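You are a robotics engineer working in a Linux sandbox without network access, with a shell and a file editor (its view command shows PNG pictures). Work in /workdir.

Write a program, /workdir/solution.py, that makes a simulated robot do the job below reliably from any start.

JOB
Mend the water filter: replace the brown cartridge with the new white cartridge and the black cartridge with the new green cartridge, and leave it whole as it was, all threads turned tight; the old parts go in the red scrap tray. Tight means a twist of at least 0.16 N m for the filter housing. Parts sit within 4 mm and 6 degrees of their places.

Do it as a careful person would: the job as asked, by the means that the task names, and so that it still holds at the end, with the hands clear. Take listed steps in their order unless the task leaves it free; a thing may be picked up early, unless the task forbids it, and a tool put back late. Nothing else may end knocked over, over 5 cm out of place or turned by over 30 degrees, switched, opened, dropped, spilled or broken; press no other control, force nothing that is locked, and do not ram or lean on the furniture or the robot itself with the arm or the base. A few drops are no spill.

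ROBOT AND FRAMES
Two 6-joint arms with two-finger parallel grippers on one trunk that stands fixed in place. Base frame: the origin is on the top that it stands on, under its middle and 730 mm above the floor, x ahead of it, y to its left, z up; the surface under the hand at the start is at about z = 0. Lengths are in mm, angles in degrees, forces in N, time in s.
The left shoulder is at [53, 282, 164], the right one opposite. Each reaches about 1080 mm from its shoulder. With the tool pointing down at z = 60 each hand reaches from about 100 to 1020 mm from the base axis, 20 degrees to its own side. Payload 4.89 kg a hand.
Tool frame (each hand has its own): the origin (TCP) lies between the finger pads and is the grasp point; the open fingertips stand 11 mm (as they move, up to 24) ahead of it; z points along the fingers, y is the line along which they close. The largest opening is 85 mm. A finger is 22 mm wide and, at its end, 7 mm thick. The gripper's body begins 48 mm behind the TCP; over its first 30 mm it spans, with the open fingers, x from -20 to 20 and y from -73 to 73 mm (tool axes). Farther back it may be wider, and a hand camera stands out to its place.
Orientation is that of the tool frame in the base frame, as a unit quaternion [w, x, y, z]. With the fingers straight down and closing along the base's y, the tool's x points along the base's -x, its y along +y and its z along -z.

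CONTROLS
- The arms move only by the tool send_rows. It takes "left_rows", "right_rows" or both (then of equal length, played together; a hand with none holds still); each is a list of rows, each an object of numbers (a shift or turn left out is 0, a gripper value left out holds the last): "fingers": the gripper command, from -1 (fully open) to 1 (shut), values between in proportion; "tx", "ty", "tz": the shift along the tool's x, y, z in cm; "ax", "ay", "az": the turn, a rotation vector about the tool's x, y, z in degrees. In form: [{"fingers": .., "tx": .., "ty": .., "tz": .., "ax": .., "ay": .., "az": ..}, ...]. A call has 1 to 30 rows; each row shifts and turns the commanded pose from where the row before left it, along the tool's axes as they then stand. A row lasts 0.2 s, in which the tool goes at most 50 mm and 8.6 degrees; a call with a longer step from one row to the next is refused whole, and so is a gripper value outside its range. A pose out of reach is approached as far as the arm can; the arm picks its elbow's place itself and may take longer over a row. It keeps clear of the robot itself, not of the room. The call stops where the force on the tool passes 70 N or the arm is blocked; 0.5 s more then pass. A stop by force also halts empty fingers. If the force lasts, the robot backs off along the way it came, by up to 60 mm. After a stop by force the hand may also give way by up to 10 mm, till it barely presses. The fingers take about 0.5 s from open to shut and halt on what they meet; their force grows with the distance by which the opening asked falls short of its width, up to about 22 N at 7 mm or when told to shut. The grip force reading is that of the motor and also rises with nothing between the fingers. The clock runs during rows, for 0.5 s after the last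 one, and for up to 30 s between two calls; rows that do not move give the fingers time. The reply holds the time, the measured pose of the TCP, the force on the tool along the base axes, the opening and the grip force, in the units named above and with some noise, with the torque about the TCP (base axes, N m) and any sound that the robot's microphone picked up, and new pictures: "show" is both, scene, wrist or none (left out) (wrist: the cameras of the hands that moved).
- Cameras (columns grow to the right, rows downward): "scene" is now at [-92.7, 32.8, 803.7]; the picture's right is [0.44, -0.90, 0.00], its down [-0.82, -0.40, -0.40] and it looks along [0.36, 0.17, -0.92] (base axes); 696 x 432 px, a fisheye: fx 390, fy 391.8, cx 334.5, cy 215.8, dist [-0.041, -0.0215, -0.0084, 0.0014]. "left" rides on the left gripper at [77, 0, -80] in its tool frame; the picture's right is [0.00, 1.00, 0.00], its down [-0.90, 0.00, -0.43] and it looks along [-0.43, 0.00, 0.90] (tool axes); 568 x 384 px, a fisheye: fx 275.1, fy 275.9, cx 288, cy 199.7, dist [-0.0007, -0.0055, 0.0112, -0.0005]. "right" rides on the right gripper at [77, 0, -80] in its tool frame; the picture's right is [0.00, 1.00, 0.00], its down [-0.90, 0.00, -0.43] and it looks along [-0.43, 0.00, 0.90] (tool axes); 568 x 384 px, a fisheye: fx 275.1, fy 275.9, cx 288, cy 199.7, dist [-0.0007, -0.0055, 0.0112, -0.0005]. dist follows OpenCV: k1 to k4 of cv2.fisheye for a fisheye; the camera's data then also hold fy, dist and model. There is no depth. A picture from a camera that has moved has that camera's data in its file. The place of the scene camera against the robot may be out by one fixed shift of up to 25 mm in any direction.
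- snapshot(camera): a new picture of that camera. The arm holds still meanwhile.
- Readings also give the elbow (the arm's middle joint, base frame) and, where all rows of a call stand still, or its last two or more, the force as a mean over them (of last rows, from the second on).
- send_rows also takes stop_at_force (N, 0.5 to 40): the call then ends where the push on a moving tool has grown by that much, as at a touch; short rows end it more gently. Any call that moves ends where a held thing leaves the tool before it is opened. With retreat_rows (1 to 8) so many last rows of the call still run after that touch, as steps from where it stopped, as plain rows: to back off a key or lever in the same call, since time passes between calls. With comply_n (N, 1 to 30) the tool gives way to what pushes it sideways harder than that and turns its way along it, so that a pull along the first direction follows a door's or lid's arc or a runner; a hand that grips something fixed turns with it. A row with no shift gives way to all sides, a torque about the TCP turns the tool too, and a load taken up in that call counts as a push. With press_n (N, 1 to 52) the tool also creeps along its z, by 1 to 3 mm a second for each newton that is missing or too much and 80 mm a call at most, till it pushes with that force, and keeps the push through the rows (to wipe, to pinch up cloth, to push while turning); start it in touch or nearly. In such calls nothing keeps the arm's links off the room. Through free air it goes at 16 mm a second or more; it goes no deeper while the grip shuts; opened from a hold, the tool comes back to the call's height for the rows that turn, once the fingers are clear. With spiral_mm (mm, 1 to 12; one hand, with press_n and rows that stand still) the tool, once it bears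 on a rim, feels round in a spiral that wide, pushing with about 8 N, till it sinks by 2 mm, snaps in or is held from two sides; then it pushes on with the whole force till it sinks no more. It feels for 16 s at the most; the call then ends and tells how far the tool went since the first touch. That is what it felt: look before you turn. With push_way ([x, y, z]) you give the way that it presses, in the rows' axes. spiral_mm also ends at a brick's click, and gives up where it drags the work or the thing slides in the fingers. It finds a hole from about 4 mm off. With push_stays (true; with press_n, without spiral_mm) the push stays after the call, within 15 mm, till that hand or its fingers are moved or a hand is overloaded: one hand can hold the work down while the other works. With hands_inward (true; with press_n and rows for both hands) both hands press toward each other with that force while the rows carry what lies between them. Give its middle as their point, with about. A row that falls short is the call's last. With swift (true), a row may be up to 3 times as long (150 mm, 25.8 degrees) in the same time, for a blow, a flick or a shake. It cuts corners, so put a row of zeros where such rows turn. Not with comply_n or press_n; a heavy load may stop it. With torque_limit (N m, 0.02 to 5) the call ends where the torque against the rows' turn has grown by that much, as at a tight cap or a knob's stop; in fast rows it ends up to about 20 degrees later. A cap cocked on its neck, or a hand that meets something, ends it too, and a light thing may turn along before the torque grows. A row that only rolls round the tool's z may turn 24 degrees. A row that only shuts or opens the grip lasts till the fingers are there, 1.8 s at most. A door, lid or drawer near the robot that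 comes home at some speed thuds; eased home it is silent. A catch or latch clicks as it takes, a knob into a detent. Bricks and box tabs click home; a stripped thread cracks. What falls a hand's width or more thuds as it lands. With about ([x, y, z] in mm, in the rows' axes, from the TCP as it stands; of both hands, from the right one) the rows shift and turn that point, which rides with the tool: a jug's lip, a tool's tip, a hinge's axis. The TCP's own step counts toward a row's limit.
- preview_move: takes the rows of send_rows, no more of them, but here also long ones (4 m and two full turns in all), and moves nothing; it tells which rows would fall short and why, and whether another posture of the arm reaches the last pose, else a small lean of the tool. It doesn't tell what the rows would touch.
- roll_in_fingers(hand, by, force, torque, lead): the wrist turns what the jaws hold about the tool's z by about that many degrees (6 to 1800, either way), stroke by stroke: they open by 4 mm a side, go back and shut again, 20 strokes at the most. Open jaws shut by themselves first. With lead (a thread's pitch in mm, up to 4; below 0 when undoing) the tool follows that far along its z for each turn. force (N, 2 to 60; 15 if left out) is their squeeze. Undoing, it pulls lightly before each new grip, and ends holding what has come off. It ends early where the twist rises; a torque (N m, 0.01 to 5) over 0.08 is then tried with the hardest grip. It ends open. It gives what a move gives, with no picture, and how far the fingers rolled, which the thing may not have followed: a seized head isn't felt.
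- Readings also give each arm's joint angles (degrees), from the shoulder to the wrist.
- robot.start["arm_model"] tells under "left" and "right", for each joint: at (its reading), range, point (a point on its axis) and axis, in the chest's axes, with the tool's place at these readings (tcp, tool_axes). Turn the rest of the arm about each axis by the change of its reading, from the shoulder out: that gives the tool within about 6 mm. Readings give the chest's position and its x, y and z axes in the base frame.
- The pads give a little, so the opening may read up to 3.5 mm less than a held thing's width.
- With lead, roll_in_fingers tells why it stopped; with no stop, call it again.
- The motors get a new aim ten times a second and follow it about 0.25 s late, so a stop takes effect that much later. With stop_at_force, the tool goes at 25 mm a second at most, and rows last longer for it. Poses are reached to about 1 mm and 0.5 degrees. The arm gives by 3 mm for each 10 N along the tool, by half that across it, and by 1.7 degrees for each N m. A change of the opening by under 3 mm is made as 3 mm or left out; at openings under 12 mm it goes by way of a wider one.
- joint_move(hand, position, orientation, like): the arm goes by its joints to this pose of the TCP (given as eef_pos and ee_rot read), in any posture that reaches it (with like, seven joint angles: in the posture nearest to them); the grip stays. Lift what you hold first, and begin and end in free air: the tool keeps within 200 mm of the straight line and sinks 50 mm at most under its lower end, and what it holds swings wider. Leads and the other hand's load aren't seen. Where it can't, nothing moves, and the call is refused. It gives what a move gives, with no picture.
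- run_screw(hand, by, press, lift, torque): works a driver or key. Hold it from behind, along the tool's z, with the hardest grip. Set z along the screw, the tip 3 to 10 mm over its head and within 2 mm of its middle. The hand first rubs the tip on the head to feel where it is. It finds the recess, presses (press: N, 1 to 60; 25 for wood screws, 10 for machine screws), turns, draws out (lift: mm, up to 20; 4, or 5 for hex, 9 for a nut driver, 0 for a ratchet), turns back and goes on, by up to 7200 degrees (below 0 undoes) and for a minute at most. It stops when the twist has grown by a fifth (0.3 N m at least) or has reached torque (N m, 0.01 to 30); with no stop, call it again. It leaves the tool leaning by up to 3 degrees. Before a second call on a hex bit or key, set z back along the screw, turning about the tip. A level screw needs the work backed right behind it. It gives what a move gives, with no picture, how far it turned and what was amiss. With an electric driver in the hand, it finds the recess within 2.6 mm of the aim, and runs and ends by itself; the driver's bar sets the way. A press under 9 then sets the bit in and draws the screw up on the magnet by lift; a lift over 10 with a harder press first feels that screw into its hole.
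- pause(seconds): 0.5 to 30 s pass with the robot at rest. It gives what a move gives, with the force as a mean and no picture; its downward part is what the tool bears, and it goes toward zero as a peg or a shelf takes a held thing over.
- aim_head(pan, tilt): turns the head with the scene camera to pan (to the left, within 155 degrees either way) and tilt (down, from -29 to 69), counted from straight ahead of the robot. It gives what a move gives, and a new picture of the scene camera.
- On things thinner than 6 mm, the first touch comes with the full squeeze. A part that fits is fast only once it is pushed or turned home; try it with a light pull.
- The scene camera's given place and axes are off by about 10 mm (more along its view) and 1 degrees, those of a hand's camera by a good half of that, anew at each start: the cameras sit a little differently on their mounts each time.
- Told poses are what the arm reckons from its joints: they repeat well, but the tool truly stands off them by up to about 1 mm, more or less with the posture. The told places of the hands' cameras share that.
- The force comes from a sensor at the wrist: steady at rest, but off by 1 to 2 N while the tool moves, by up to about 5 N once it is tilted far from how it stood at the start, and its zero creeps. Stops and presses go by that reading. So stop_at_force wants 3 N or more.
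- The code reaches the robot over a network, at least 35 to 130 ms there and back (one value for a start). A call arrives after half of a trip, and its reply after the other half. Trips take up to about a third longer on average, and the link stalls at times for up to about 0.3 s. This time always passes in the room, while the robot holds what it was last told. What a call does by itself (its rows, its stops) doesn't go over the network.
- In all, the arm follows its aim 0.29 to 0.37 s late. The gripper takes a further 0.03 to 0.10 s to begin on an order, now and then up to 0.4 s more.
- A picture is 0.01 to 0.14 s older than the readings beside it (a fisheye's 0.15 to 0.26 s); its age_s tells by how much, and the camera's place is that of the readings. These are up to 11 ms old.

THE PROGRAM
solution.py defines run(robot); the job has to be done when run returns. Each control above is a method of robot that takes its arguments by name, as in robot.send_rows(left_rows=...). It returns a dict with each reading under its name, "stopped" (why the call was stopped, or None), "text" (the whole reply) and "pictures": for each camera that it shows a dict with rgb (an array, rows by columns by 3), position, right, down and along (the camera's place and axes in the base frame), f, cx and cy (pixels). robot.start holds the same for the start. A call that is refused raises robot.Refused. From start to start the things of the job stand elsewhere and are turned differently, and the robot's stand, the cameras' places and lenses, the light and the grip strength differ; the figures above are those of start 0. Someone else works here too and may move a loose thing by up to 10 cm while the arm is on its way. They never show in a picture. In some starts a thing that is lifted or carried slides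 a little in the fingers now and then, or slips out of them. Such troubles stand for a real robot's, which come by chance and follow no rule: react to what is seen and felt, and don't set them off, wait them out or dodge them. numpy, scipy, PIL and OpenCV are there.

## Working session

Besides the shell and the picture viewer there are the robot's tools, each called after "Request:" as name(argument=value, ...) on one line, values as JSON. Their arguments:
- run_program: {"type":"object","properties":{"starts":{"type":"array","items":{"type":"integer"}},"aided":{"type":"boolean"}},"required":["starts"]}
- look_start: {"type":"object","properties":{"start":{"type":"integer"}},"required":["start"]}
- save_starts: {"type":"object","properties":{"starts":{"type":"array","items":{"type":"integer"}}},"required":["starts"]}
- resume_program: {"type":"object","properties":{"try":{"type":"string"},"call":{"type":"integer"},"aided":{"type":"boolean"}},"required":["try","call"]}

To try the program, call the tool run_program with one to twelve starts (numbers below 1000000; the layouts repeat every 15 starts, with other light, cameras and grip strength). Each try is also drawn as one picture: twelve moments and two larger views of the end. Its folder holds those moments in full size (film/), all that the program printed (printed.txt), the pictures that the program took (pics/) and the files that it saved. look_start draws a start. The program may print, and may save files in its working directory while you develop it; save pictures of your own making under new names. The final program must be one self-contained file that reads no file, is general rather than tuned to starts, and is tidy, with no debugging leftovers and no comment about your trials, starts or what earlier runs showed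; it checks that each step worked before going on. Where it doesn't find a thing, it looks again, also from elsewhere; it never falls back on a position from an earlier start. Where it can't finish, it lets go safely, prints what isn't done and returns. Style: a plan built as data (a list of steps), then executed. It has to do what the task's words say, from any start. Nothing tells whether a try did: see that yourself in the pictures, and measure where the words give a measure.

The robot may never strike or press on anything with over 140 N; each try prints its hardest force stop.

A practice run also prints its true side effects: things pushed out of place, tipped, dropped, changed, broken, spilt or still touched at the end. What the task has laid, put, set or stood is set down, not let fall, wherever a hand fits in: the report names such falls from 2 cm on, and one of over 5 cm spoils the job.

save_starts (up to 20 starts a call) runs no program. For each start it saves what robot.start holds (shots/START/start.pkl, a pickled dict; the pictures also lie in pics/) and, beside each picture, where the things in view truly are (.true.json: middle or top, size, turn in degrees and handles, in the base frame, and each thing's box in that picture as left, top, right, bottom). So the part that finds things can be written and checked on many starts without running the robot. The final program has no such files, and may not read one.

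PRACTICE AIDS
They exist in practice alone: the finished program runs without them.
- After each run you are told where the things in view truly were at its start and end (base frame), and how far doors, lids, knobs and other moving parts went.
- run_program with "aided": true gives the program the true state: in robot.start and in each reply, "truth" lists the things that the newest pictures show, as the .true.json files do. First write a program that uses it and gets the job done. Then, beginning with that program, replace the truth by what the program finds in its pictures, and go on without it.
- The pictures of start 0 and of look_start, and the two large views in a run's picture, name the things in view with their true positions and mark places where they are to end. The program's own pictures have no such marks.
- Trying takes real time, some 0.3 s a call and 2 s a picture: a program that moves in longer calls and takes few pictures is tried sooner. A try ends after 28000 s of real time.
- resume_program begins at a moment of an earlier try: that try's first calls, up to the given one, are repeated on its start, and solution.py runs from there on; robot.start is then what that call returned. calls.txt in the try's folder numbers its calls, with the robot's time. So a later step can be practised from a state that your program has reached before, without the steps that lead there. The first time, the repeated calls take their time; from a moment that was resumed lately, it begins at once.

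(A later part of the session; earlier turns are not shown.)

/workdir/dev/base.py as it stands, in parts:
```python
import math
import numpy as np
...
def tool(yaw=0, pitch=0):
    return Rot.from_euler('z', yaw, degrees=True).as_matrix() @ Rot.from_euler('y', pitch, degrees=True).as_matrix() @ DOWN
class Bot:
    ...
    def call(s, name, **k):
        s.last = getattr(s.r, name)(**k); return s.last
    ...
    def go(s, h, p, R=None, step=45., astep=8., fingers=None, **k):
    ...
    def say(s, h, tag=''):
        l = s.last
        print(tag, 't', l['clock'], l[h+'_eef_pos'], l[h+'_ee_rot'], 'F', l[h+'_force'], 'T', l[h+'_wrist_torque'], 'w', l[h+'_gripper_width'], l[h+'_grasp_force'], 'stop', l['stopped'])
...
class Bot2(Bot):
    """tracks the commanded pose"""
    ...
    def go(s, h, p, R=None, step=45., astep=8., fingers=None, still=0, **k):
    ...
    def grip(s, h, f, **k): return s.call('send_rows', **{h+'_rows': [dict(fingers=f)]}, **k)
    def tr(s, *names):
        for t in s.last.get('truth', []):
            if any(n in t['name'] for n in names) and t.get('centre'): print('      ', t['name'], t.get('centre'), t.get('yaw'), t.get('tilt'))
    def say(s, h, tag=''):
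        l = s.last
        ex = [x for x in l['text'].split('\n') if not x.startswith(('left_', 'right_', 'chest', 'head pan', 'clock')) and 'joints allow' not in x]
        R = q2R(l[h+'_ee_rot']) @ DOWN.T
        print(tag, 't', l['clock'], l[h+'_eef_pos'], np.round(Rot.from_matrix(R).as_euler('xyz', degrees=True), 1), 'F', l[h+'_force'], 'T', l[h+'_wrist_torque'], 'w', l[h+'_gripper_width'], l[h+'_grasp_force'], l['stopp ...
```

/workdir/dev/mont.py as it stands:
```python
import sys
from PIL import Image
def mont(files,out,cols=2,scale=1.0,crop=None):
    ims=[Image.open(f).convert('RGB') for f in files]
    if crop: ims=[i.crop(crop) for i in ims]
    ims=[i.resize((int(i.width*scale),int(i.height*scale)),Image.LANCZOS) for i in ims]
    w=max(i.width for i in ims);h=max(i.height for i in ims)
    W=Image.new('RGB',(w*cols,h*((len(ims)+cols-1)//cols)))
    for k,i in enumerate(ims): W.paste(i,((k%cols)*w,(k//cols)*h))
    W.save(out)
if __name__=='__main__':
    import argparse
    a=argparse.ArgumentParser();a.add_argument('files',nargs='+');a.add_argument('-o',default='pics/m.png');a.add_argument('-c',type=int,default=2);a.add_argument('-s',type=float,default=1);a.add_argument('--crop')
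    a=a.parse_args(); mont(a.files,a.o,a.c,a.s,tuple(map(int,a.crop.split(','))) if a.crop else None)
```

Request:
resume_program(try="004_start0", call=30, aided=true)

```text
start 0: the program ran to its end; ended at 163 s after 31 calls; force stops 0; side effects: none; picture: runs/005_start0/film.png
truly, at the start (base frame, mm): white cartridge middle [592.0, -331.0, 60.0], turned -174.0 degrees; green cartridge middle [461.0, -173.0, 60.0], turned -120.0 degrees; pink cartridge middle [475.0, 125.0, 96.0], turned 90.0 degrees; filter housing middle [475.0, -55.0, 111.0], turned 90.0 degrees; filter housing middle [475.0, 35.0, 111.0], turned 90.0 degrees; filter housing middle [475.0, 125.0, 111.0], turned 90.0 degrees; brown cartridge middle [475.0, -55.0, 96.0], turned 90.0 degrees; black cartridge middle [475.0, 35.0, 96.0], turned 90.0 degrees; purifier scrap top [475.0, 370.0, 16.0], turned 90.0 degrees; red scrap tray middle [475.0, 370.0, 30.0], turned 90.0 degrees; water filter base middle [475.0, 56.0, 75.0], turned 90.0 degrees; grey board middle [475.0, 55.0, 10.0], turned 90.0 degrees
truly, at the end (base frame, mm): white cartridge middle [592.0, -331.0, 60.0], turned -174.0 degrees; green cartridge middle [461.0, -173.0, 60.0], turned -120.0 degrees; pink cartridge middle [475.0, 125.0, 96.0], turned 90.0 degrees; filter housing middle [579.0, -56.0, 75.0], turned -88.0 degrees; filter housing middle [474.0, 35.0, 111.0], turned 90.0 degrees; filter housing middle [475.0, 125.0, 111.0], turned 90.0 degrees; brown cartridge middle [390.0, -55.0, 60.0], turned 90.0 degrees; black cartridge middle [474.0, 35.0, 96.0], turned 90.0 degrees; purifier scrap top [475.0, 370.0, 16.0], turned 90.0 degrees; water filter base middle [474.0, 56.0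, 75.0], turned 90.0 degrees; grey board middle [475.0, 55.0, 10.0], turned 90.0 degrees; red scrap tray middle [475.0, 370.0, 30.0], turned 90.0 degrees; filter leaflet middle [192.0, 130.0, 133.0], turned 88.0 degrees
] w 36.0 21.7  
pull t 136.0 [474.1, -55.2, 139.6] [ 0.2  0.1 90.4] F [0.1, -0.2, -0.8] T [0.02, 0.0, 0.01] w 36.0 21.6  
pull t 137.3 [473.9, -55.2, 142.2] [ 0.2  0.1 90.4] F [0.2, 0.2, -0.5] T [-0.03, 0.01, -0.01] w 36.0 22.1  
pull t 138.6 [474.2, -55.2, 144.1] [ 0.2  0.1 90.4] F [0.0, -0.1, -0.1] T [-0.01, -0.03, -0.01] w 36.0 22.1  
pull t 139.9 [474.0, -55.1, 145.8] [ 0.2  0.1 90.4] F [-0.1, -0.5, -0.7] T [0.04, -0.04, -0.01] w 36.0 21.8  
pull t 141.3 [474.1, -55.0, 148.1] [ 0.2  0.1 90.4] F [0.2, -0.3, -1.2] T [0.05, 0.01, 0.01] w 36.0 21.7  
pull t 142.6 [474.0, -55.1, 149.9] [ 0.2  0.1 90.4] F [0.1, -0.1, -2.0] T [0.01, 0.0, 0.0] w 36.0 21.0  
pull t 143.9 [474.2, -55.2, 151.7] [ 0.2  0.1 90.4] F [-0.3, 0.2, -1.2] T [-0.05, -0.05, -0.01] w 36.0 22.1  
pull t 145.2 [474.0, -55.1, 154.3] [ 0.2  0.1 90.4] F [0.5, 0.4, -1.0] T [-0.05, 0.05, -0.01] w 36.0 21.6  
 t 147.0 [474.3, -55.0, 199.2] [ 0.2  0.1 90.4] F [0.4, 0.2, -0.4] T [-0.02, 0.03, -0.01] w 36.0 21.8  
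       brown cartridge [474.0, -55.0, 160.0] 90.0 0
       water filter base [474.0, 56.0, 75.0] 90.0 0
 t 148.5 [473.8, -55.2, 279.6] [ 0.2  0.1 90.4] F [0.1, -0.8, -1.2] T [0.11, -0.01, 0.01] w 36.0 21.6  
 t 150.2 [389.5, -54.7, 278.9] [ 0.2  0.1 90.5] F [-0.3, -0.3, 0.0] T [0.05, -0.04, 0.01] w 36.0 21.8  
 t 152.8 [390.4, -55.1, 109.1] [ 0.2  0.1 90.4] F [0.2, -0.3, -0.5] T [0.04, 0.0, 0.01] w 36.0 21.9  
down t 154.8 [390.6, -54.8, 98.8] [ 0.2  0.1 90.4] F [0.2, 0.1, 0.0] T [-0.04, 0.04, 0.01] w 36.0 21.6 stopped in row 7 (right hand): the force on the tool changed by as much as was asked; the commanded pose now lies on the row's line, as far along as the tool got ["stopped in row 7 (right hand): the force on the tool changed by as much as was asked; the commanded pose now lies on the row's line, as far along as the tool got"]
open t 155.9 [390.6, -54.8, 98.7] [ 0.2  0.1 90.4] F [0.3, 0.1, 0.0] T [-0.02, 0.03, 0.02] w 59.5 0.0  
       brown cartridge [390.0, -55.0, 60.0] 90.0 0
 t 157.8 [388.9, -55.4, 229.8] [ 0.2 -0.  90.4] F [-0.2, -0.5, 0.2] T [0.08, -0.04, 0.0] w 59.5 0.0  
 t 159.0 [473.7, -55.4, 200.7] [ 0.4  0.1 90.5] F [0.0, -0.3, 0.4] T [0.03, -0.02, 0.01] w 59.5 0.1  
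 t 160.1 [473.9, -56.3, 110.7] [ 0.3  0.2 90.5] F [0.3, 0.9, 0.6] T [-0.12, 0.02, 0.01] w 59.5 0.1  
 t 161.6 [474.2, -95.7, 130.5] [ -0.3 -25.   90. ] F [-0.5, 0.2, -0.3] T [-0.07, -0.05, 0.03] w 59.5 0.2  
 t 163.2 [473.6, -55.7, 230.8] [-0.4 -0.1 89.8] F [-0.4, -0.1, 0.2] T [0.01, -0.08, -0.01] w 59.5 0.0
```

```bash
cd /workdir; P=runs/005_start0/pics; head -20 runs/005_start0/printed.txt | cut -c1-150; ls $P | grep png | tr '\n' ' '; python3 dev/mont.py $(ls $P/*right.png | tail -13 | sed -n '1p;4p;6p;7p;11p;12p') -c 2 -s 1.1
```

```text
lifted t 116.4 [473.8, -55.9, 290.9] [-0.000e+00 -1.000e-01 -1.795e+02] F [0.4, 0.1, -1.1] T [-0.02, 0.05, -0.01] w 42.7 21.8  
       filter housing [474.0, -56.0, 224.0] 2.0 0
       filter housing [474.0, 35.0, 111.0] 90.0 0
       filter housing [475.0, 125.0, 111.0] 90.0 0
       brown cartridge [474.0, -55.0, 96.0] 90.0 0
 t 120.0 [580.6, -55.7, 290.2] [ 0.2  0.1 90.4] F [-0.3, -0.2, -1.0] T [0.02, -0.04, 0.0] w 42.7 21.7  
 t 122.0 [580.0, -55.4, 154.8] [ 0.2  0.1 90.4] F [-0.6, 0.0, -0.1] T [0.0, -0.1, 0.02] w 42.7 21.8  
down t 124.5 [580.2, -55.3, 142.0] [ 0.2  0.1 90.4] F [0.0, -0.1, 0.4] T [0.0, 0.02, 0.01] w 42.7 21.2 stopped in row 10 (right hand): the force on th
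open t 125.7 [580.3, -55.3, 141.9] [ 0.2  0.1 90.4] F [0.3, 0.1, -0.2] T [-0.02, 0.03, 0.02] w 59.8 0.0  
       filter housing [579.0, -56.0, 75.0] -88.0 0
       filter housing [474.0, 35.0, 111.0] 90.0 0
       filter housing [475.0, 125.0, 111.0] 90.0 0
 t 127.2 [579.3, -55.2, 240.6] [ 0.2  0.1 90.4] F [0.0, 0.3, -0.3] T [-0.04, -0.02, -0.01] w 59.8 0.1  
 t 128.5 [473.1, -55.2, 229.5] [ 0.1  0.1 90.4] F [0.0, 0.1, -0.6] T [0.0, -0.01, 0.01] w 59.8 0.2  
 t 130.7 [474.0, -56.0, 134.4] [ 0.2  0.1 90.5] F [0.1, 0.0, -0.1] T [-0.01, 0.0, 0.01] w 59.8 0.0  
grip t 132.0 [473.8, -55.3, 134.8] [ 0.2  0.1 90.4] F [-0.7, -0.7, 1.6] T [0.03, -0.09, 0.02] w 36.0 21.9  
pull t 133.3 [474.0, -55.1, 136.1] [ 0.2  0.1 90.4] F [-0.1, -0.5, 0.3] T [0.07, -0.05, 0.02] w 36.0 21.8  
pull t 134.7 [473.9, -55.2, 137.9] [ 0.2  0.1 90.4] F [0.6, 0.1, -0.1] T [-0.02, 0.06, 0.0] w 36.0 21.7  
pull t 136.0 [474.1, -55.2, 139.6] [ 0.2  0.1 90.4] F [0.1, -0.2, -0.8] T [0.02, 0.0, 0.01] w 36.0 21.6  
pull t 137.3 [473.9, -55.2, 142.2] [ 0.2  0.1 90.4] F [0.2, 0.2, -0.5] T [-0.03, 0.01, -0.01] w 36.0 22.1  
043_right.png 046_right.png 049_right.png 052_right.png 053_right.png 054_right.png 067_right.png 068_right.png 073_right.png 075_right.png 077_right.png 078_right.png 079_right.png 079_scene.png 
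```

View /workdir/pics/m.png

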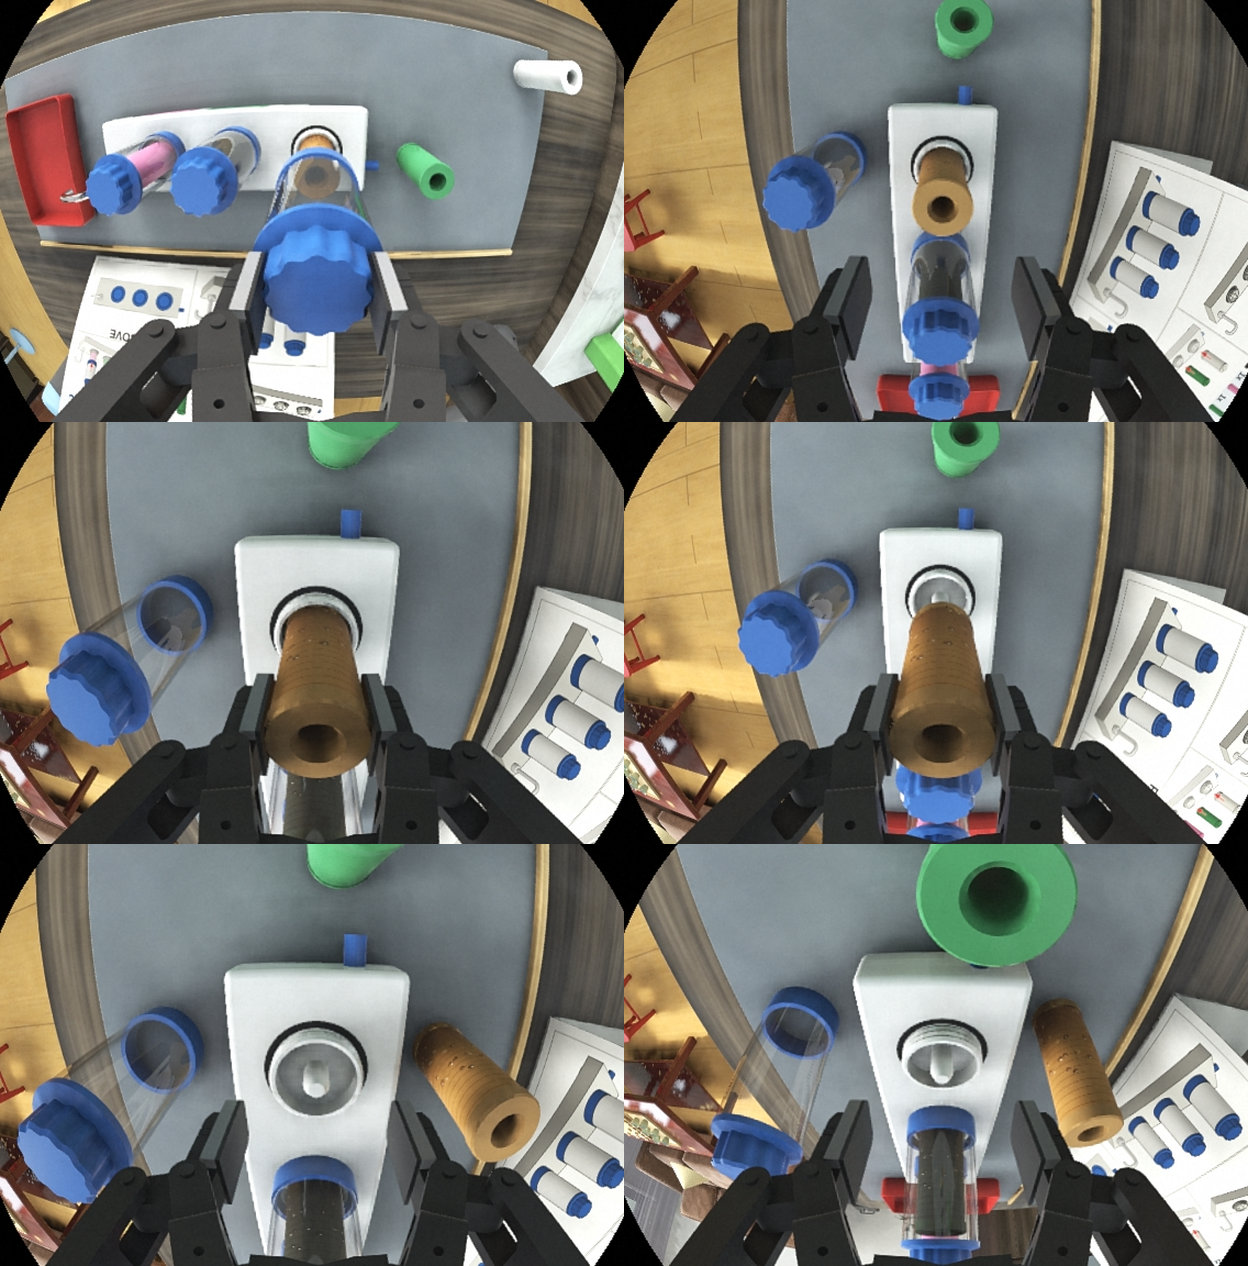

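```bash
cd /workdir; sed -i "s/l\['stopped'\] or '', ex or '')/(l['stopped'] or '')[:75], [x for x in ex if x != l['stopped']] or '')/; s/^import math/import math\nnp_ = __import__('numpy'); np_.set_printoptions(suppress=True, precision=2, linewidth=200)/" dev/base.py; cat dev/base.py > solution.py; cat >> solution.py <<'EOF'

def run(robot):
    b = Bot2(robot)
    h = 'right'
    b.go(h, [592, -331, 230], tool(90), show='wrist')
    b.go(h, [592, -331, 99], step=20); b.say(h)
    b.grip(h, 1, show='wrist'); b.say(h, 'grip')
    b.go(h, [592, -331, 280], step=25); b.say(h)
    b.go(h, [474.3, -55, 280], step=25, show='wrist'); b.say(h); b.tr('white')
    b.go(h, [474.3, -55, 175], step=25, show='wrist'); b.say(h)
    for d in (0, 1.5, 3, 4.5, 6, 9):
        b.go(h, [474.3+d, -55, 170], step=10)
        b.go(h, [474.3+d, -55, 125], step=3, stop_at_force=4); b.say(h, 'off %s' % d)
        b.go(h, [474.3+d, -55, 170], step=10)
    b.go(h, [474.3, -55, 170], step=10)
    b.go(h, [474.3, -55, 125], step=3, stop_at_force=4); b.say(h, 'seat')
    b.grip(h, -0.4, show='wrist'); b.say(h, 'open'); b.tr('white', 'base')
    b.go(h, [474.3, -55, 230], step=25, show='wrist')
    b.go(h, [579.5, -55.5, 230], step=25)
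    b.go(h, [579.5, -55.5, 142], step=20)
    b.grip(h, 1, show='wrist'); b.say(h, 'grip')
    b.go(h, [579.5, -55.5, 290], step=25)
    b.go(h, [474.3, -55, 290], step=25, show='wrist'); b.tr('housing')
    b.go(h, [474.3, -55, 205], step=8, stop_at_force=4, show='wrist'); b.say(h)
    for d in (0, 1, 2, 3, 4.5):
        b.go(h, [474.3+d, -55, 202], step=10)
        b.go(h, [474.3+d, -55, 175], step=2, stop_at_force=4); b.say(h, 'off %s' % d)
        b.go(h, [474.3+d, -55, 202], step=10)
    b.go(h, [474.3, -55, 202], step=10)
    b.go(h, [474.3, -55, 175], step=2, stop_at_force=4, show='wrist'); b.say(h, 'seat'); b.tr('housing', 'base', 'white')
EOF
```

```text
(no output)
```

Request:
resume_program(try="005_start0", call=61, aided=true)

```text
start 0: the program ran to its end; ended at 251 s after 51 calls; force stops 0; side effects: purifier housing0 is still touched; picture: runs/006_start0/film.png
truly, at the start (base frame, mm): white cartridge middle [592.0, -331.0, 60.0], turned -174.0 degrees; green cartridge middle [461.0, -173.0, 60.0], turned -120.0 degrees; pink cartridge middle [475.0, 125.0, 96.0], turned 90.0 degrees; filter housing middle [475.0, -55.0, 111.0], turned 90.0 degrees; filter housing middle [475.0, 35.0, 111.0], turned 90.0 degrees; filter housing middle [475.0, 125.0, 111.0], turned 90.0 degrees; brown cartridge middle [475.0, -55.0, 96.0], turned 90.0 degrees; black cartridge middle [475.0, 35.0, 96.0], turned 90.0 degrees; purifier scrap top [475.0, 370.0, 16.0], turned 90.0 degrees; red scrap tray middle [475.0, 370.0, 30.0], turned 90.0 degrees; water filter base middle [475.0, 56.0, 75.0], turned 90.0 degrees; grey board middle [475.0, 55.0, 10.0], turned 90.0 degrees
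truly, at the end (base frame, mm): white cartridge middle [479.0, -56.0, 96.0], turned -171.0 degrees; green cartridge middle [461.0, -173.0, 60.0], turned -120.0 degrees; pink cartridge middle [476.0, 124.0, 96.0], turned 91.0 degrees; filter housing middle [475.0, -55.0, 123.0], turned -89.0 degrees; filter housing middle [478.0, 34.0, 111.0], turned 91.0 degrees; filter housing middle [476.0, 124.0, 111.0], turned 91.0 degrees; brown cartridge middle [390.0, -55.0, 60.0], turned 90.0 degrees; black cartridge middle [477.0, 34.0, 96.0], turned 91.0 degrees; purifier scrap top [475.0, 370.0, 16.0], turned 90.0 degrees; water filter base middle [477.0, 55.0, 75.0], turned 91.0 degrees; grey board middle [475.0, 55.0, 10.0], turned 90.0 degrees; filter leaflet middle [192.0, 130.0, 133.0], turned 88.0 degrees; red scrap tray middle [475.0, 370.0, 30.0], turned 90.0 degrees
ged by as much as  
off 6 t 199.0 [480.3, -55.3, 156.0] [ 0.2  0.1 90. ] F [0.4, -0.4, 0.7] T [0.03, 0.06, 0.01] w 37.4 21.7 stopped in row 7 (right hand): the force on the tool changed by as much as  
off 9 t 203.0 [483.3, -55.7, 156.0] [ 0.2  0.1 90. ] F [0.2, -0.4, 0.1] T [0.06, 0.01, 0.01] w 37.4 21.1 stopped in row 7 (right hand): the force on the tool changed by as much as  
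seat t 208.4 [474.6, -54.4, 135.0] [ 0.1  0.1 90. ] F [0.4, 0.0, 0.7] T [0.01, 0.0, 0.01] w 37.4 22.4 stopped in row 14 (right hand): the force on the tool changed by as much as 
open t 209.6 [474.6, -54.4, 135.0] [ 0.1  0.1 90. ] F [0.0, 0.0, 0.1] T [0.0, -0.02, 0.01] w 59.8 0.1  
       white cartridge [474.0, -55.0, 96.0] -173.0 0
       water filter base [474.0, 56.0, 75.0] 90.0 0
grip t 216.4 [578.9, -55.6, 141.8] [-0.1  0.1 90. ] F [-0.4, -0.7, -0.5] T [0.08, -0.06, 0.02] w 42.7 21.5  
       filter housing [474.0, -56.0, 223.0] -88.0 0
       filter housing [474.0, 35.0, 111.0] 90.0 0
       filter housing [475.0, 125.0, 111.0] 90.0 0
 t 224.2 [474.5, -55.0, 205.4] [-0.1  0.1 90. ] F [-0.1, -0.5, -0.2] T [0.07, -0.03, 0.0] w 42.7 21.6  
off 0 t 227.8 [473.9, -55.0, 186.2] [-0.1  0.1 89.9] F [0.4, -0.3, 1.0] T [0.04, 0.04, 0.0] w 42.7 21.7 stopped in row 10 (right hand): the force on the tool changed by as much as 
off 1 t 232.4 [474.2, -55.0, 186.9] [ 0.5  0.2 90. ] F [-4.8, -1.3, 0.9] T [0.04, -0.11, -0.01] w 42.7 22.1 stopped in row 10 (right hand): the force on the tool changed by as much as 
off 2 t 237.1 [476.0, -55.8, 187.1] [ 0.1  0.2 89.8] F [-4.0, -0.6, -0.8] T [0.02, -0.19, 0.03] w 42.7 21.4 stopped in row 10 (right hand): the force on the tool changed by as much as 
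off 3 t 241.7 [477.8, -55.6, 187.0] [ 0.2  0.3 89.9] F [-4.6, -3.6, 0.7] T [-0.09, -0.12, -0.02] w 42.7 21.9 stopped in row 10 (right hand): the force on the tool changed by as much as 
off 4.5 t 246.4 [479.0, -55.2, 187.1] [ 0.2  0.4 89.9] F [-4.4, -4.2, 1.0] T [0.1, -0.12, 0.0] w 42.7 21.5 stopped in row 10 (right hand): the force on the tool changed by as much as 
seat t 250.8 [475.2, -53.7, 191.0] [ 0.2  0.  89.9] F [-0.7, -0.7, 0.5] T [0.06, -0.08, 0.01] w 42.7 22.3 stopped in row 9 (right hand): the force on the tool changed by as much as  
       white cartridge [479.0, -56.0, 96.0] -171.0 0
       filter housing [475.0, -55.0, 123.0] -89.0 0
       filter housing [478.0, 34.0, 111.0] 91.0 0
       filter housing [476.0, 124.0, 111.0] 91.0 0
       water filter base [477.0, 55.0, 75.0] 91.0 0
```

```bash
cd /workdir; cut -c1-170 runs/006_start0/printed.txt; tail -1 runs/006_start0/calls.txt
```

```text
 t 167.4 [591.6, -331.5, 98.9] [ 0.2  0.1 90. ] F [-0.3, -0.1, 0.9] T [0.02, -0.06, 0.01] w 59.5 0.1  
grip t 168.6 [591.0, -331.2, 99.1] [ 0.2  0.1 90. ] F [0.1, 0.1, 0.8] T [-0.02, 0.02, 0.01] w 37.4 21.9  
 t 170.9 [591.0, -331.3, 279.9] [ 0.2  0.1 90. ] F [0.3, 0.0, -1.1] T [0.0, 0.04, 0.0] w 37.4 21.9  
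 t 174.2 [473.7, -54.8, 279.0] [ 0.2  0.1 90. ] F [0.3, -0.9, -1.7] T [0.12, 0.02, 0.0] w 37.4 21.6  
       white cartridge [473.0, -55.0, 239.0] -174.0 0
 t 176.0 [473.3, -55.9, 174.6] [ 0.1  0.1 90. ] F [-0.2, -0.5, -0.1] T [0.06, -0.04, 0.01] w 37.4 21.8  
off 0 t 180.2 [473.4, -55.6, 135.1] [ 0.1  0.1 90. ] F [0.7, -0.3, 0.4] T [0.07, 0.04, 0.01] w 37.4 20.9 stopped in row 14 (right hand): the force on the tool changed by 
off 1.5 t 186.0 [475.2, -55.6, 135.2] [ 0.2  0.1 90. ] F [0.3, -0.1, 1.6] T [0.02, 0.04, 0.01] w 37.4 21.7 stopped in row 14 (right hand): the force on the tool changed b
off 3 t 190.8 [476.9, -54.9, 150.1] [ 0.4  0.1 90. ] F [-1.7, -0.8, -0.6] T [0.03, 0.15, 0.0] w 37.4 21.9 stopped in row 9 (right hand): the force on the tool changed by 
off 4.5 t 195.0 [479.1, -54.6, 154.5] [ 0.1  0.1 90. ] F [-0.4, 0.4, -0.2] T [-0.06, -0.07, 0.01] w 37.4 22.3 stopped in row 8 (right hand): the force on the tool changed
off 6 t 199.0 [480.3, -55.3, 156.0] [ 0.2  0.1 90. ] F [0.4, -0.4, 0.7] T [0.03, 0.06, 0.01] w 37.4 21.7 stopped in row 7 (right hand): the force on the tool changed by a
off 9 t 203.0 [483.3, -55.7, 156.0] [ 0.2  0.1 90. ] F [0.2, -0.4, 0.1] T [0.06, 0.01, 0.01] w 37.4 21.1 stopped in row 7 (right hand): the force on the tool changed by a
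seat t 208.4 [474.6, -54.4, 135.0] [ 0.1  0.1 90. ] F [0.4, 0.0, 0.7] T [0.01, 0.0, 0.01] w 37.4 22.4 stopped in row 14 (right hand): the force on the tool changed by as 
open t 209.6 [474.6, -54.4, 135.0] [ 0.1  0.1 90. ] F [0.0, 0.0, 0.1] T [0.0, -0.02, 0.01] w 59.8 0.1  
       white cartridge [474.0, -55.0, 96.0] -173.0 0
       water filter base [474.0, 56.0, 75.0] 90.0 0
grip t 216.4 [578.9, -55.6, 141.8] [-0.1  0.1 90. ] F [-0.4, -0.7, -0.5] T [0.08, -0.06, 0.02] w 42.7 21.5  
       filter housing [474.0, -56.0, 223.0] -88.0 0
       filter housing [474.0, 35.0, 111.0] 90.0 0
       filter housing [475.0, 125.0, 111.0] 90.0 0
 t 224.2 [474.5, -55.0, 205.4] [-0.1  0.1 90. ] F [-0.1, -0.5, -0.2] T [0.07, -0.03, 0.0] w 42.7 21.6  
off 0 t 227.8 [473.9, -55.0, 186.2] [-0.1  0.1 89.9] F [0.4, -0.3, 1.0] T [0.04, 0.04, 0.0] w 42.7 21.7 stopped in row 10 (right hand): the force on the tool changed by a
off 1 t 232.4 [474.2, -55.0, 186.9] [ 0.5  0.2 90. ] F [-4.8, -1.3, 0.9] T [0.04, -0.11, -0.01] w 42.7 22.1 stopped in row 10 (right hand): the force on the tool changed 
off 2 t 237.1 [476.0, -55.8, 187.1] [ 0.1  0.2 89.8] F [-4.0, -0.6, -0.8] T [0.02, -0.19, 0.03] w 42.7 21.4 stopped in row 10 (right hand): the force on the tool changed 
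off 3 t 241.7 [477.8, -55.6, 187.0] [ 0.2  0.3 89.9] F [-4.6, -3.6, 0.7] T [-0.09, -0.12, -0.02] w 42.7 21.9 stopped in row 10 (right hand): the force on the tool changed
off 4.5 t 246.4 [479.0, -55.2, 187.1] [ 0.2  0.4 89.9] F [-4.4, -4.2, 1.0] T [0.1, -0.12, 0.0] w 42.7 21.5 stopped in row 10 (right hand): the force on the tool changed b
seat t 250.8 [475.2, -53.7, 191.0] [ 0.2  0.  89.9] F [-0.7, -0.7, 0.5] T [0.06, -0.08, 0.01] w 42.7 22.3 stopped in row 9 (right hand): the force on the tool changed by 
       white cartridge [479.0, -56.0, 96.0] -171.0 0
       filter housing [475.0, -55.0, 123.0] -89.0 0
       filter housing [478.0, 34.0, 111.0] 91.0 0
       filter housing [476.0, 124.0, 111.0] 91.0 0
       water filter base [477.0, 55.0, 75.0] 91.0 0
112 250.8 s send_rows
```

```bash
cd /workdir; grep -n " 227.8 s" runs/006_start0/calls.txt; cat dev/base.py > solution.py; cat >> solution.py <<'EOF'

def run(robot):
    b = Bot2(robot)
    h = 'right'
    x, y = 474.0, -55.2
    def turn(deg, lead, n, **k):
        b.call('send_rows', right_rows=[dict(az=deg/n, tz=lead*deg/360/n/10)]*n + [{}, {}], **k)
    def back(deg):
        b.grip(h, -0.35)
        b.call('send_rows', right_rows=[dict(az=-deg/12)]*12)
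        b.grip(h, 1); b.say(h, 'regrip')
    b.call('send_rows', right_rows=[dict(az=-15)]*6 + [dict(tz=0.1), {}, {}]); b.say(h, 'start')
    tot = 0
    for s in range(4):
        for i in range(4 if s < 2 else 9):
            d = 67.5 if s < 2 else 30
            turn(d, 4, 5, torque_limit=0.15); tot += d; b.say(h, 'turn %d' % tot)
            if b.last['stopped']: break
        if b.last['stopped']: break
        b.call('snapshot', camera=h); b.tr('housing')
        back(270)
    b.call('snapshot', camera=h); b.tr('housing', 'base')
    for i in range(10):
        turn(1.5, 4, 1); b.say(h, 'tight')
        if abs(b.last['right_wrist_torque'][2]) > 0.35: break
    b.call('snapshot', camera=h); b.tr('housing', 'base')
    for i in range(14):
        turn(-1.5, 4, 1); b.say(h, 'loosen')
    b.call('snapshot', camera=h); b.tr('housing', 'base')
EOF
```

```text
97:97 227.8 s send_rows
```

Request:
resume_program(try="006_start0", call=97, aided=true)

```text
start 0: the program ran to its end; ended at 318 s after 58 calls; force stops 0; side effects: purifier housing0 is still touched; picture: runs/007_start0/film.png
truly, at the start (base frame, mm): white cartridge middle [592.0, -331.0, 60.0], turned -174.0 degrees; green cartridge middle [461.0, -173.0, 60.0], turned -120.0 degrees; pink cartridge middle [475.0, 125.0, 96.0], turned 90.0 degrees; filter housing middle [475.0, -55.0, 111.0], turned 90.0 degrees; filter housing middle [475.0, 35.0, 111.0], turned 90.0 degrees; filter housing middle [475.0, 125.0, 111.0], turned 90.0 degrees; brown cartridge middle [475.0, -55.0, 96.0], turned 90.0 degrees; black cartridge middle [475.0, 35.0, 96.0], turned 90.0 degrees; purifier scrap top [475.0, 370.0, 16.0], turned 90.0 degrees; red scrap tray middle [475.0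, 370.0, 30.0], turned 90.0 degrees; water filter base middle [475.0, 56.0, 75.0], turned 90.0 degrees; grey board middle [475.0, 55.0, 10.0], turned 90.0 degrees
truly, at the end (base frame, mm): white cartridge middle [589.0, -331.0, 60.0], turned -161.0 degrees; green cartridge middle [461.0, -173.0, 60.0], turned -120.0 degrees; pink cartridge middle [472.0, 124.0, 96.0], turned 90.0 degrees; filter housing middle [473.0, -56.0, 112.0], turned -68.0 degrees; filter housing middle [473.0, 34.0, 111.0], turned 90.0 degrees; filter housing middle [473.0, 124.0, 111.0], turned 90.0 degrees; brown cartridge middle [390.0, -55.0, 60.0], turned 90.0 degrees; black cartridge middle [472.0, 34.0, 96.0], turned 90.0 degrees; purifier scrap top [475.0, 370.0, 16.0], turned 90.0 degrees; water filter base middle [473.0, 56.0, 75.0], turned 90.0 degrees; grey board middle [475.0, 55.0, 10.0], turned 90.0 degrees; filter leaflet middle [192.0, 130.0, 133.0], turned 88.0 degrees; red scrap tray middle [475.0, 370.0, 30.0], turned 90.0 degrees
3 144.1] F [-0.6, -0.4, -0.6] T [0.02, -0.13, 0.28] w 56.0 22.0  
tight t 295.6 [472.9, -55.5, 135.0] [  0.    0.3 142.9] F [-0.4, -0.2, -0.5] T [-0.01, -0.1, 0.3] w 56.0 21.2  
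tight t 296.9 [472.9, -55.5, 135.0] [  0.    0.3 141.4] F [0.4, 0.1, 0.0] T [-0.05, 0.0, 0.29] w 56.0 21.9  
tight t 298.2 [472.8, -55.6, 135.0] [  0.    0.3 139.9] F [0.5, -0.8, -0.1] T [0.08, 0.02, 0.3] w 56.0 21.3  
tight t 299.6 [472.8, -55.6, 135.0] [  0.    0.3 138.4] F [0.0, -0.5, -0.7] T [0.04, -0.04, 0.3] w 56.0 21.7  
       filter housing [473.0, -56.0, 111.0] -88.0 0
       filter housing [473.0, 34.0, 111.0] 90.0 0
       filter housing [473.0, 124.0, 111.0] 90.0 0
       water filter base [473.0, 56.0, 75.0] 90.0 0
loosen t 300.9 [472.8, -55.6, 135.0] [  0.    0.3 138.9] F [-0.2, -0.3, -0.2] T [0.05, -0.06, -0.29] w 56.0 21.5  
loosen t 302.5 [472.8, -55.6, 135.0] [  0.    0.3 140.3] F [-0.6, -0.3, -0.1] T [0.07, -0.1, -0.29] w 56.0 22.0  
loosen t 303.8 [472.8, -55.6, 135.1] [  0.    0.3 141.9] F [-0.7, 0.2, 0.8] T [0.0, -0.13, -0.28] w 56.0 21.7  
loosen t 305.1 [472.8, -55.6, 135.1] [ -0.1   0.2 143.3] F [-0.5, -0.4, 1.0] T [0.09, -0.07, -0.28] w 56.0 21.9  
loosen t 306.4 [472.8, -55.6, 135.1] [  0.1   0.1 144.8] F [0.1, -0.7, 0.5] T [0.11, 0.0, -0.26] w 56.0 21.5  
loosen t 307.8 [472.8, -55.6, 135.1] [ -0.1   0.2 146.4] F [0.3, 0.0, 0.9] T [0.02, 0.02, -0.25] w 56.0 22.1  
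loosen t 309.1 [472.8, -55.6, 135.1] [ -0.1   0.2 147.7] F [0.7, -0.5, 1.2] T [0.07, 0.09, -0.25] w 56.0 22.2  
loosen t 310.4 [472.8, -55.6, 135.1] [  0.    0.3 149.3] F [-0.2, -1.2, -0.6] T [0.2, -0.05, -0.22] w 56.0 21.6  
loosen t 311.7 [472.8, -55.6, 135.2] [ -0.1   0.2 150.9] F [0.1, -0.1, 0.6] T [0.02, -0.01, -0.2] w 56.0 21.5  
loosen t 313.1 [472.8, -55.6, 135.2] [ -0.1   0.2 152.3] F [0.0, 0.0, -0.4] T [0.01, -0.03, -0.19] w 56.0 21.6  
loosen t 314.4 [472.8, -55.6, 135.2] [ -0.1   0.2 154. ] F [-0.1, 0.1, -0.1] T [0.0, -0.04, -0.16] w 56.0 22.2  
loosen t 315.7 [472.8, -55.6, 135.2] [ -0.    0.2 155.5] F [0.2, 0.3, 0.3] T [-0.04, -0.01, -0.15] w 56.0 21.7  
loosen t 317.0 [472.8, -55.7, 135.2] [ -0.    0.2 156.9] F [-0.6, -0.5, 0.5] T [0.07, -0.11, -0.13] w 56.0 21.7  
loosen t 318.4 [472.8, -55.7, 135.2] [ -0.    0.2 158.4] F [-0.4, 0.2, 0.1] T [-0.02, -0.07, -0.12] w 56.0 22.1  
       filter housing [473.0, -56.0, 112.0] -68.0 0
       filter housing [473.0, 34.0, 111.0] 90.0 0
       filter housing [473.0, 124.0, 111.0] 90.0 0
       water filter base [473.0, 56.0, 75.0] 90.0 0
```

```bash
cd /workdir; cut -c1-190 runs/007_start0/printed.txt | grep -v ' 35.0, 111\| 125.0, 111'; tail -1 runs/007_start0/calls.txt
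```

```text
start t 227.3 [473.3, -55.3, 145.0] [ -0.    0.3 178.5] F [0.3, 0.6, 2.3] T [-0.08, 0.02, -0.88] w 56.0 20.7  
turn 67 t 229.4 [474.0, -53.9, 144.3] [ -0.1   0.2 112.6] F [4.6, 5.1, 1.6] T [-0.08, 0.02, 0.05] w 56.0 20.7  
turn 135 t 231.5 [474.7, -54.3, 143.9] [-0.4 -0.3 44.7] F [6.1, 3.7, 0.2] T [0.06, -0.09, 0.04] w 56.0 20.7  
turn 202 t 233.7 [475.1, -56.2, 143.1] [  0.2  -0.3 -22.6] F [6.0, -2.9, 0.8] T [0.01, -0.09, 0.03] w 56.0 20.9  
turn 270 t 235.8 [474.5, -57.3, 142.1] [  0.1   0.2 -90.3] F [4.1, -5.8, 1.0] T [0.14, 0.07, 0.01] w 56.0 20.2  
       filter housing [474.0, -55.0, 116.0] 5.0 0
       filter housing [474.0, 34.0, 111.0] 90.0 0
       filter housing [473.0, 124.0, 111.0] 90.0 0
regrip t 243.2 [473.1, -55.6, 142.1] [ -0.2   0.1 180. ] F [0.0, 0.1, -1.0] T [-0.04, -0.02, 0.0] w 55.6 22.1  
turn 337 t 245.3 [474.0, -54.2, 141.3] [ -0.3  -0.  112.3] F [2.0, 4.3, -0.1] T [0.05, 0.04, 0.04] w 55.6 21.7  
turn 405 t 247.4 [475.0, -54.6, 140.6] [-0.4 -0.3 44.6] F [6.6, 5.0, 0.5] T [-0.02, -0.27, 0.05] w 55.6 21.5  
turn 472 t 249.6 [474.7, -56.1, 140.1] [  0.1  -0.4 -23. ] F [6.0, 0.5, 0.4] T [0.05, -0.07, 0.03] w 55.6 21.6  
turn 540 t 251.7 [473.2, -57.1, 139.0] [  0.    0.  -90.3] F [-1.0, -6.1, 0.0] T [0.03, -0.09, 0.04] w 55.6 21.9  
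       filter housing [473.0, -56.0, 115.0] -143.0 0
       filter housing [473.0, 34.0, 111.0] 90.0 0
       filter housing [473.0, 124.0, 111.0] 90.0 0
regrip t 258.7 [473.3, -55.9, 139.8] [  0.2   0.  180. ] F [0.6, 0.2, -0.4] T [-0.07, 0.08, -0.01] w 56.0 22.3  
turn 570 t 260.8 [473.3, -55.9, 139.5] [  0.3  -0.1 149.9] F [0.0, 0.1, -0.2] T [-0.04, -0.02, 0.02] w 56.0 21.6  
turn 600 t 262.9 [473.3, -55.8, 139.1] [  0.1  -0.1 120.2] F [0.8, -0.8, 0.0] T [0.14, 0.25, 0.03] w 56.0 21.7  
turn 630 t 265.1 [473.0, -55.7, 138.9] [ 0.1 -0.1 90.2] F [0.3, -0.6, -0.4] T [0.08, -0.03, 0.02] w 56.0 21.8  
turn 660 t 267.2 [473.0, -55.8, 138.6] [ 0.2 -0.1 59.9] F [-0.9, -0.1, 2.5] T [-0.04, -0.11, 0.04] w 56.0 21.1  
turn 690 t 269.3 [473.3, -55.8, 138.3] [ 0.2 -0.1 29.8] F [-1.0, -0.6, 2.6] T [0.24, -0.12, 0.03] w 56.0 21.6  
turn 720 t 271.4 [473.3, -55.8, 138.0] [ 0.2 -0.1  0.2] F [0.0, -0.5, 3.0] T [0.05, -0.02, 0.04] w 56.0 21.9  
turn 750 t 273.6 [473.4, -55.8, 137.8] [  0.1  -0.1 -30.1] F [-1.2, -0.3, 3.1] T [0.02, -0.14, 0.04] w 56.0 21.6  
turn 780 t 275.7 [473.4, -55.8, 137.4] [  0.2  -0.1 -59.9] F [-0.4, 0.0, 2.8] T [0.0, -0.04, 0.03] w 56.0 21.4  
turn 810 t 277.8 [473.2, -55.9, 137.0] [  0.2  -0.1 -89.9] F [-0.2, -0.8, 3.5] T [0.14, 0.01, 0.04] w 56.0 22.2  
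       filter housing [473.0, -56.0, 112.0] -46.0 0
       filter housing [473.0, 34.0, 111.0] 90.0 0
       filter housing [473.0, 124.0, 111.0] 90.0 0
regrip t 284.4 [472.9, -55.6, 135.4] [ -0.    0.2 179.9] F [0.3, -0.3, 0.5] T [0.03, 0.03, 0.02] w 56.0 21.7  
turn 840 t 286.2 [472.9, -55.5, 135.1] [  0.1   0.2 152.3] F [0.0, 0.1, 0.2] T [0.02, -0.03, -0.19] w 56.0 21.4 stopped in row 6 (right hand): the torque grew by the amount asked; the com 
       filter housing [473.0, -56.0, 111.0] -74.0 0
       filter housing [473.0, 34.0, 111.0] 90.0 0
       filter housing [473.0, 124.0, 111.0] 90.0 0
       water filter base [473.0, 56.0, 75.0] 90.0 0
tight t 287.6 [472.9, -55.5, 135.1] [ -0.1   0.2 151.6] F [-0.3, -0.1, -0.5] T [0.0, -0.09, 0.19] w 56.0 22.3  
tight t 288.9 [472.9, -55.5, 135.0] [  0.1   0.3 150. ] F [-0.4, -0.7, -0.2] T [0.07, -0.09, 0.21] w 56.0 21.6  
tight t 290.2 [472.9, -55.5, 135.0] [ -0.1   0.2 148.9] F [0.0, -0.4, 0.4] T [0.04, -0.05, 0.22] w 56.0 21.9  
tight t 291.6 [472.9, -55.5, 135.0] [ -0.1   0.2 147.2] F [-0.2, -0.7, -0.1] T [0.09, -0.06, 0.26] w 56.0 22.1  
tight t 292.9 [472.9, -55.5, 135.0] [ -0.1   0.2 145.7] F [-0.1, -0.6, 0.6] T [0.06, -0.06, 0.26] w 56.0 21.7  
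tight t 294.2 [472.9, -55.5, 135.0] [  0.    0.3 144.1] F [-0.6, -0.4, -0.6] T [0.02, -0.13, 0.28] w 56.0 22.0  
tight t 295.6 [472.9, -55.5, 135.0] [  0.    0.3 142.9] F [-0.4, -0.2, -0.5] T [-0.01, -0.1, 0.3] w 56.0 21.2  
tight t 296.9 [472.9, -55.5, 135.0] [  0.    0.3 141.4] F [0.4, 0.1, 0.0] T [-0.05, 0.0, 0.29] w 56.0 21.9  
tight t 298.2 [472.8, -55.6, 135.0] [  0.    0.3 139.9] F [0.5, -0.8, -0.1] T [0.08, 0.02, 0.3] w 56.0 21.3  
tight t 299.6 [472.8, -55.6, 135.0] [  0.    0.3 138.4] F [0.0, -0.5, -0.7] T [0.04, -0.04, 0.3] w 56.0 21.7  
       filter housing [473.0, -56.0, 111.0] -88.0 0
       filter housing [473.0, 34.0, 111.0] 90.0 0
       filter housing [473.0, 124.0, 111.0] 90.0 0
       water filter base [473.0, 56.0, 75.0] 90.0 0
loosen t 300.9 [472.8, -55.6, 135.0] [  0.    0.3 138.9] F [-0.2, -0.3, -0.2] T [0.05, -0.06, -0.29] w 56.0 21.5  
loosen t 302.5 [472.8, -55.6, 135.0] [  0.    0.3 140.3] F [-0.6, -0.3, -0.1] T [0.07, -0.1, -0.29] w 56.0 22.0  
loosen t 303.8 [472.8, -55.6, 135.1] [  0.    0.3 141.9] F [-0.7, 0.2, 0.8] T [0.0, -0.13, -0.28] w 56.0 21.7  
loosen t 305.1 [472.8, -55.6, 135.1] [ -0.1   0.2 143.3] F [-0.5, -0.4, 1.0] T [0.09, -0.07, -0.28] w 56.0 21.9  
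loosen t 306.4 [472.8, -55.6, 135.1] [  0.1   0.1 144.8] F [0.1, -0.7, 0.5] T [0.11, 0.0, -0.26] w 56.0 21.5  
loosen t 307.8 [472.8, -55.6, 135.1] [ -0.1   0.2 146.4] F [0.3, 0.0, 0.9] T [0.02, 0.02, -0.25] w 56.0 22.1  
loosen t 309.1 [472.8, -55.6, 135.1] [ -0.1   0.2 147.7] F [0.7, -0.5, 1.2] T [0.07, 0.09, -0.25] w 56.0 22.2  
loosen t 310.4 [472.8, -55.6, 135.1] [  0.    0.3 149.3] F [-0.2, -1.2, -0.6] T [0.2, -0.05, -0.22] w 56.0 21.6  
loosen t 311.7 [472.8, -55.6, 135.2] [ -0.1   0.2 150.9] F [0.1, -0.1, 0.6] T [0.02, -0.01, -0.2] w 56.0 21.5  
loosen t 313.1 [472.8, -55.6, 135.2] [ -0.1   0.2 152.3] F [0.0, 0.0, -0.4] T [0.01, -0.03, -0.19] w 56.0 21.6  
loosen t 314.4 [472.8, -55.6, 135.2] [ -0.1   0.2 154. ] F [-0.1, 0.1, -0.1] T [0.0, -0.04, -0.16] w 56.0 22.2  
loosen t 315.7 [472.8, -55.6, 135.2] [ -0.    0.2 155.5] F [0.2, 0.3, 0.3] T [-0.04, -0.01, -0.15] w 56.0 21.7  
loosen t 317.0 [472.8, -55.7, 135.2] [ -0.    0.2 156.9] F [-0.6, -0.5, 0.5] T [0.07, -0.11, -0.13] w 56.0 21.7  
loosen t 318.4 [472.8, -55.7, 135.2] [ -0.    0.2 158.4] F [-0.4, 0.2, 0.1] T [-0.02, -0.07, -0.12] w 56.0 22.1  
       filter housing [473.0, -56.0, 112.0] -68.0 0
       filter housing [473.0, 34.0, 111.0] 90.0 0
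       filter housing [473.0, 124.0, 111.0] 90.0 0
       water filter base [473.0, 56.0, 75.0] 90.0 0
155 318.4 s snapshot
```

```bash
cd /workdir; diff <(head -100 runs/006_start0/calls.txt) <(head -100 runs/007_start0/calls.txt) | head -40; ls runs/007_start0/film runs/007_start0/pics | tr '\n' ' '; python3 dev/mont.py $(ls runs/007_start0/pics/*right.png | head -2) runs/007_start0/film/{00,11}*.png -c 2 -s 0.9
```

```text
65,100c65,100
< 65 170.9 s send_rows
< 66 174.2 s send_rows
< 67 176.0 s send_rows
< 68 176.9 s send_rows
< 69 180.2 s send_rows
< 70 181.8 s send_rows
< 71 182.7 s send_rows
< 72 186.0 s send_rows
< 73 187.6 s send_rows
< 74 188.5 s send_rows
< 75 190.8 s send_rows
< 76 191.9 s send_rows
< 77 192.9 s send_rows
< 78 195.0 s send_rows
< 79 196.1 s send_rows
< 80 197.0 s send_rows
< 81 199.0 s send_rows
< 82 200.1 s send_rows
< 83 201.0 s send_rows
< 84 203.0 s send_rows
< 85 204.1 s send_rows
< 86 205.1 s send_rows
< 87 208.4 s send_rows
< 88 209.6 s send_rows
< 89 211.1 s send_rows
< 90 212.8 s send_rows
< 91 214.6 s send_rows
< 92 216.4 s send_rows
< 93 218.3 s send_rows
< 94 220.0 s send_rows
< 95 224.2 s send_rows
< 96 225.1 s send_rows
< 97 227.8 s send_rows
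< 98 228.9 s send_rows
< 99 229.8 s send_rows
< 100 232.4 s send_rows
---
> 65 170.1 s send_rows
> 66 173.4 s send_rows
runs/007_start0/film: 00_162s.png 01_173s.png 02_183s.png 03_203s.png 04_215s.png 05_227s.png 06_241s.png 07_257s.png 08_271s.png 09_302s.png 10_318s.png 11_318s.png  runs/007_start0/pics: 131_right.json 131_right.png 140_right.json 140_right.png 155_right.json 155_right.png 161_right.json 161_right.png 172_right.json 172_right.png 188_right.json 188_right.png 
```

View /workdir/pics/m.png

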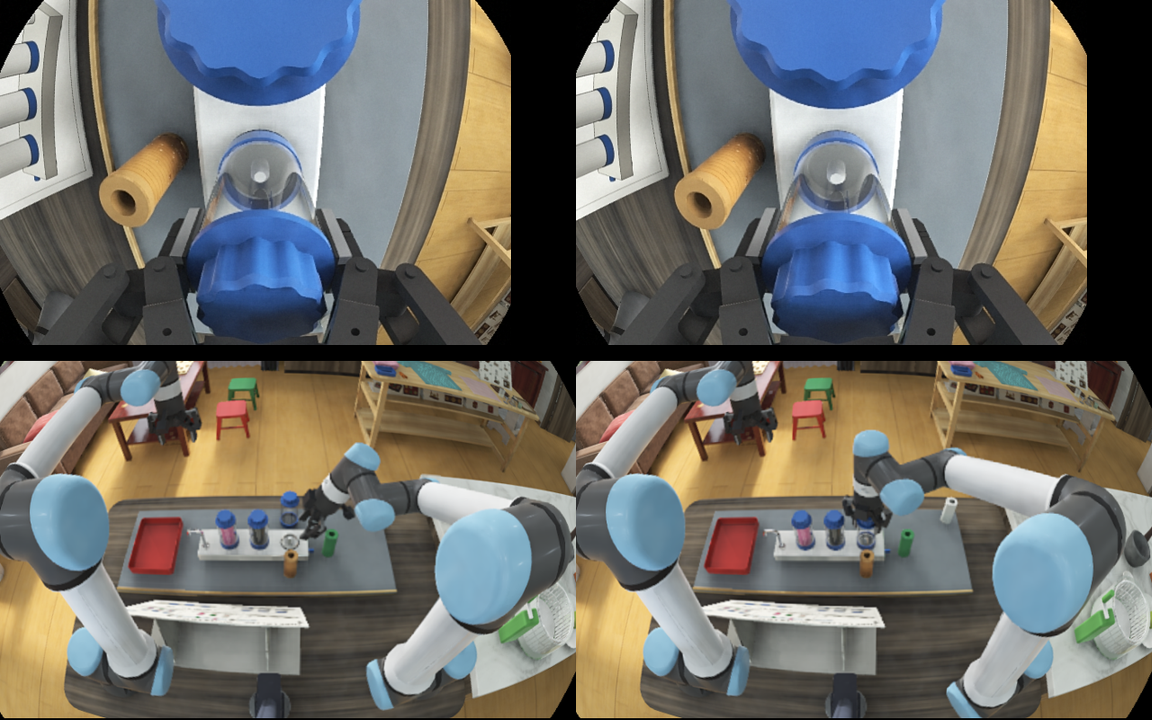

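```bash
cd /workdir; cat dev/base.py > solution.py; cat >> solution.py <<'EOF'

import json
def run(robot):
    b = Bot2(robot)
    log = []
    def keep(tag):
        log.append(dict(tag=tag, truth=b.last.get('truth'), pos=b.last['right_eef_pos'], rot=b.last['right_ee_rot'], joints=b.last['right_joint angles'], cams=list(b.last['pictures'])))
    j = math.radians(min(3.0, robot.start['left_joint angles'][0]))
    p = np.array([60, 420, 0]) + 377*np.array([math.cos(j), -math.sin(j), 0]) + 134*np.array([-math.sin(j), -math.cos(j), 0]) + [0, 0, 630]
    b.go('left', p, tool(0)); b.say('left')
    h = 'right'
    b.call('aim_head', pan=0, tilt=55); keep('head')
    ym = sorted(t['centre'][1] for t in b.last['truth'] if t['name'] == 'filter housing')[1]
    for tag, p, yaw, pitch in [('A', (530, ym-40, 380), 0, 25), ('E', (520, ym, 230), 0, 50), ('F', (475, ym, 230), 0, 0), ('D', (475, ym+20, 260), -80, 0), ('G', (475, ym-60, 300), 10, 0),
                               ('B', (475, ym-60, 250), 90, 0), ('C', (475, ym, 240), 175, 0), ('H', (500, ym-150, 400), 90, 20)]:
        b.go(h, p, tool(yaw, pitch), still=3, show='wrist'); b.say(h, tag); keep(tag)
    json.dump(log, open('log.json', 'w'))
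EOF
```

```text
(no output)
```

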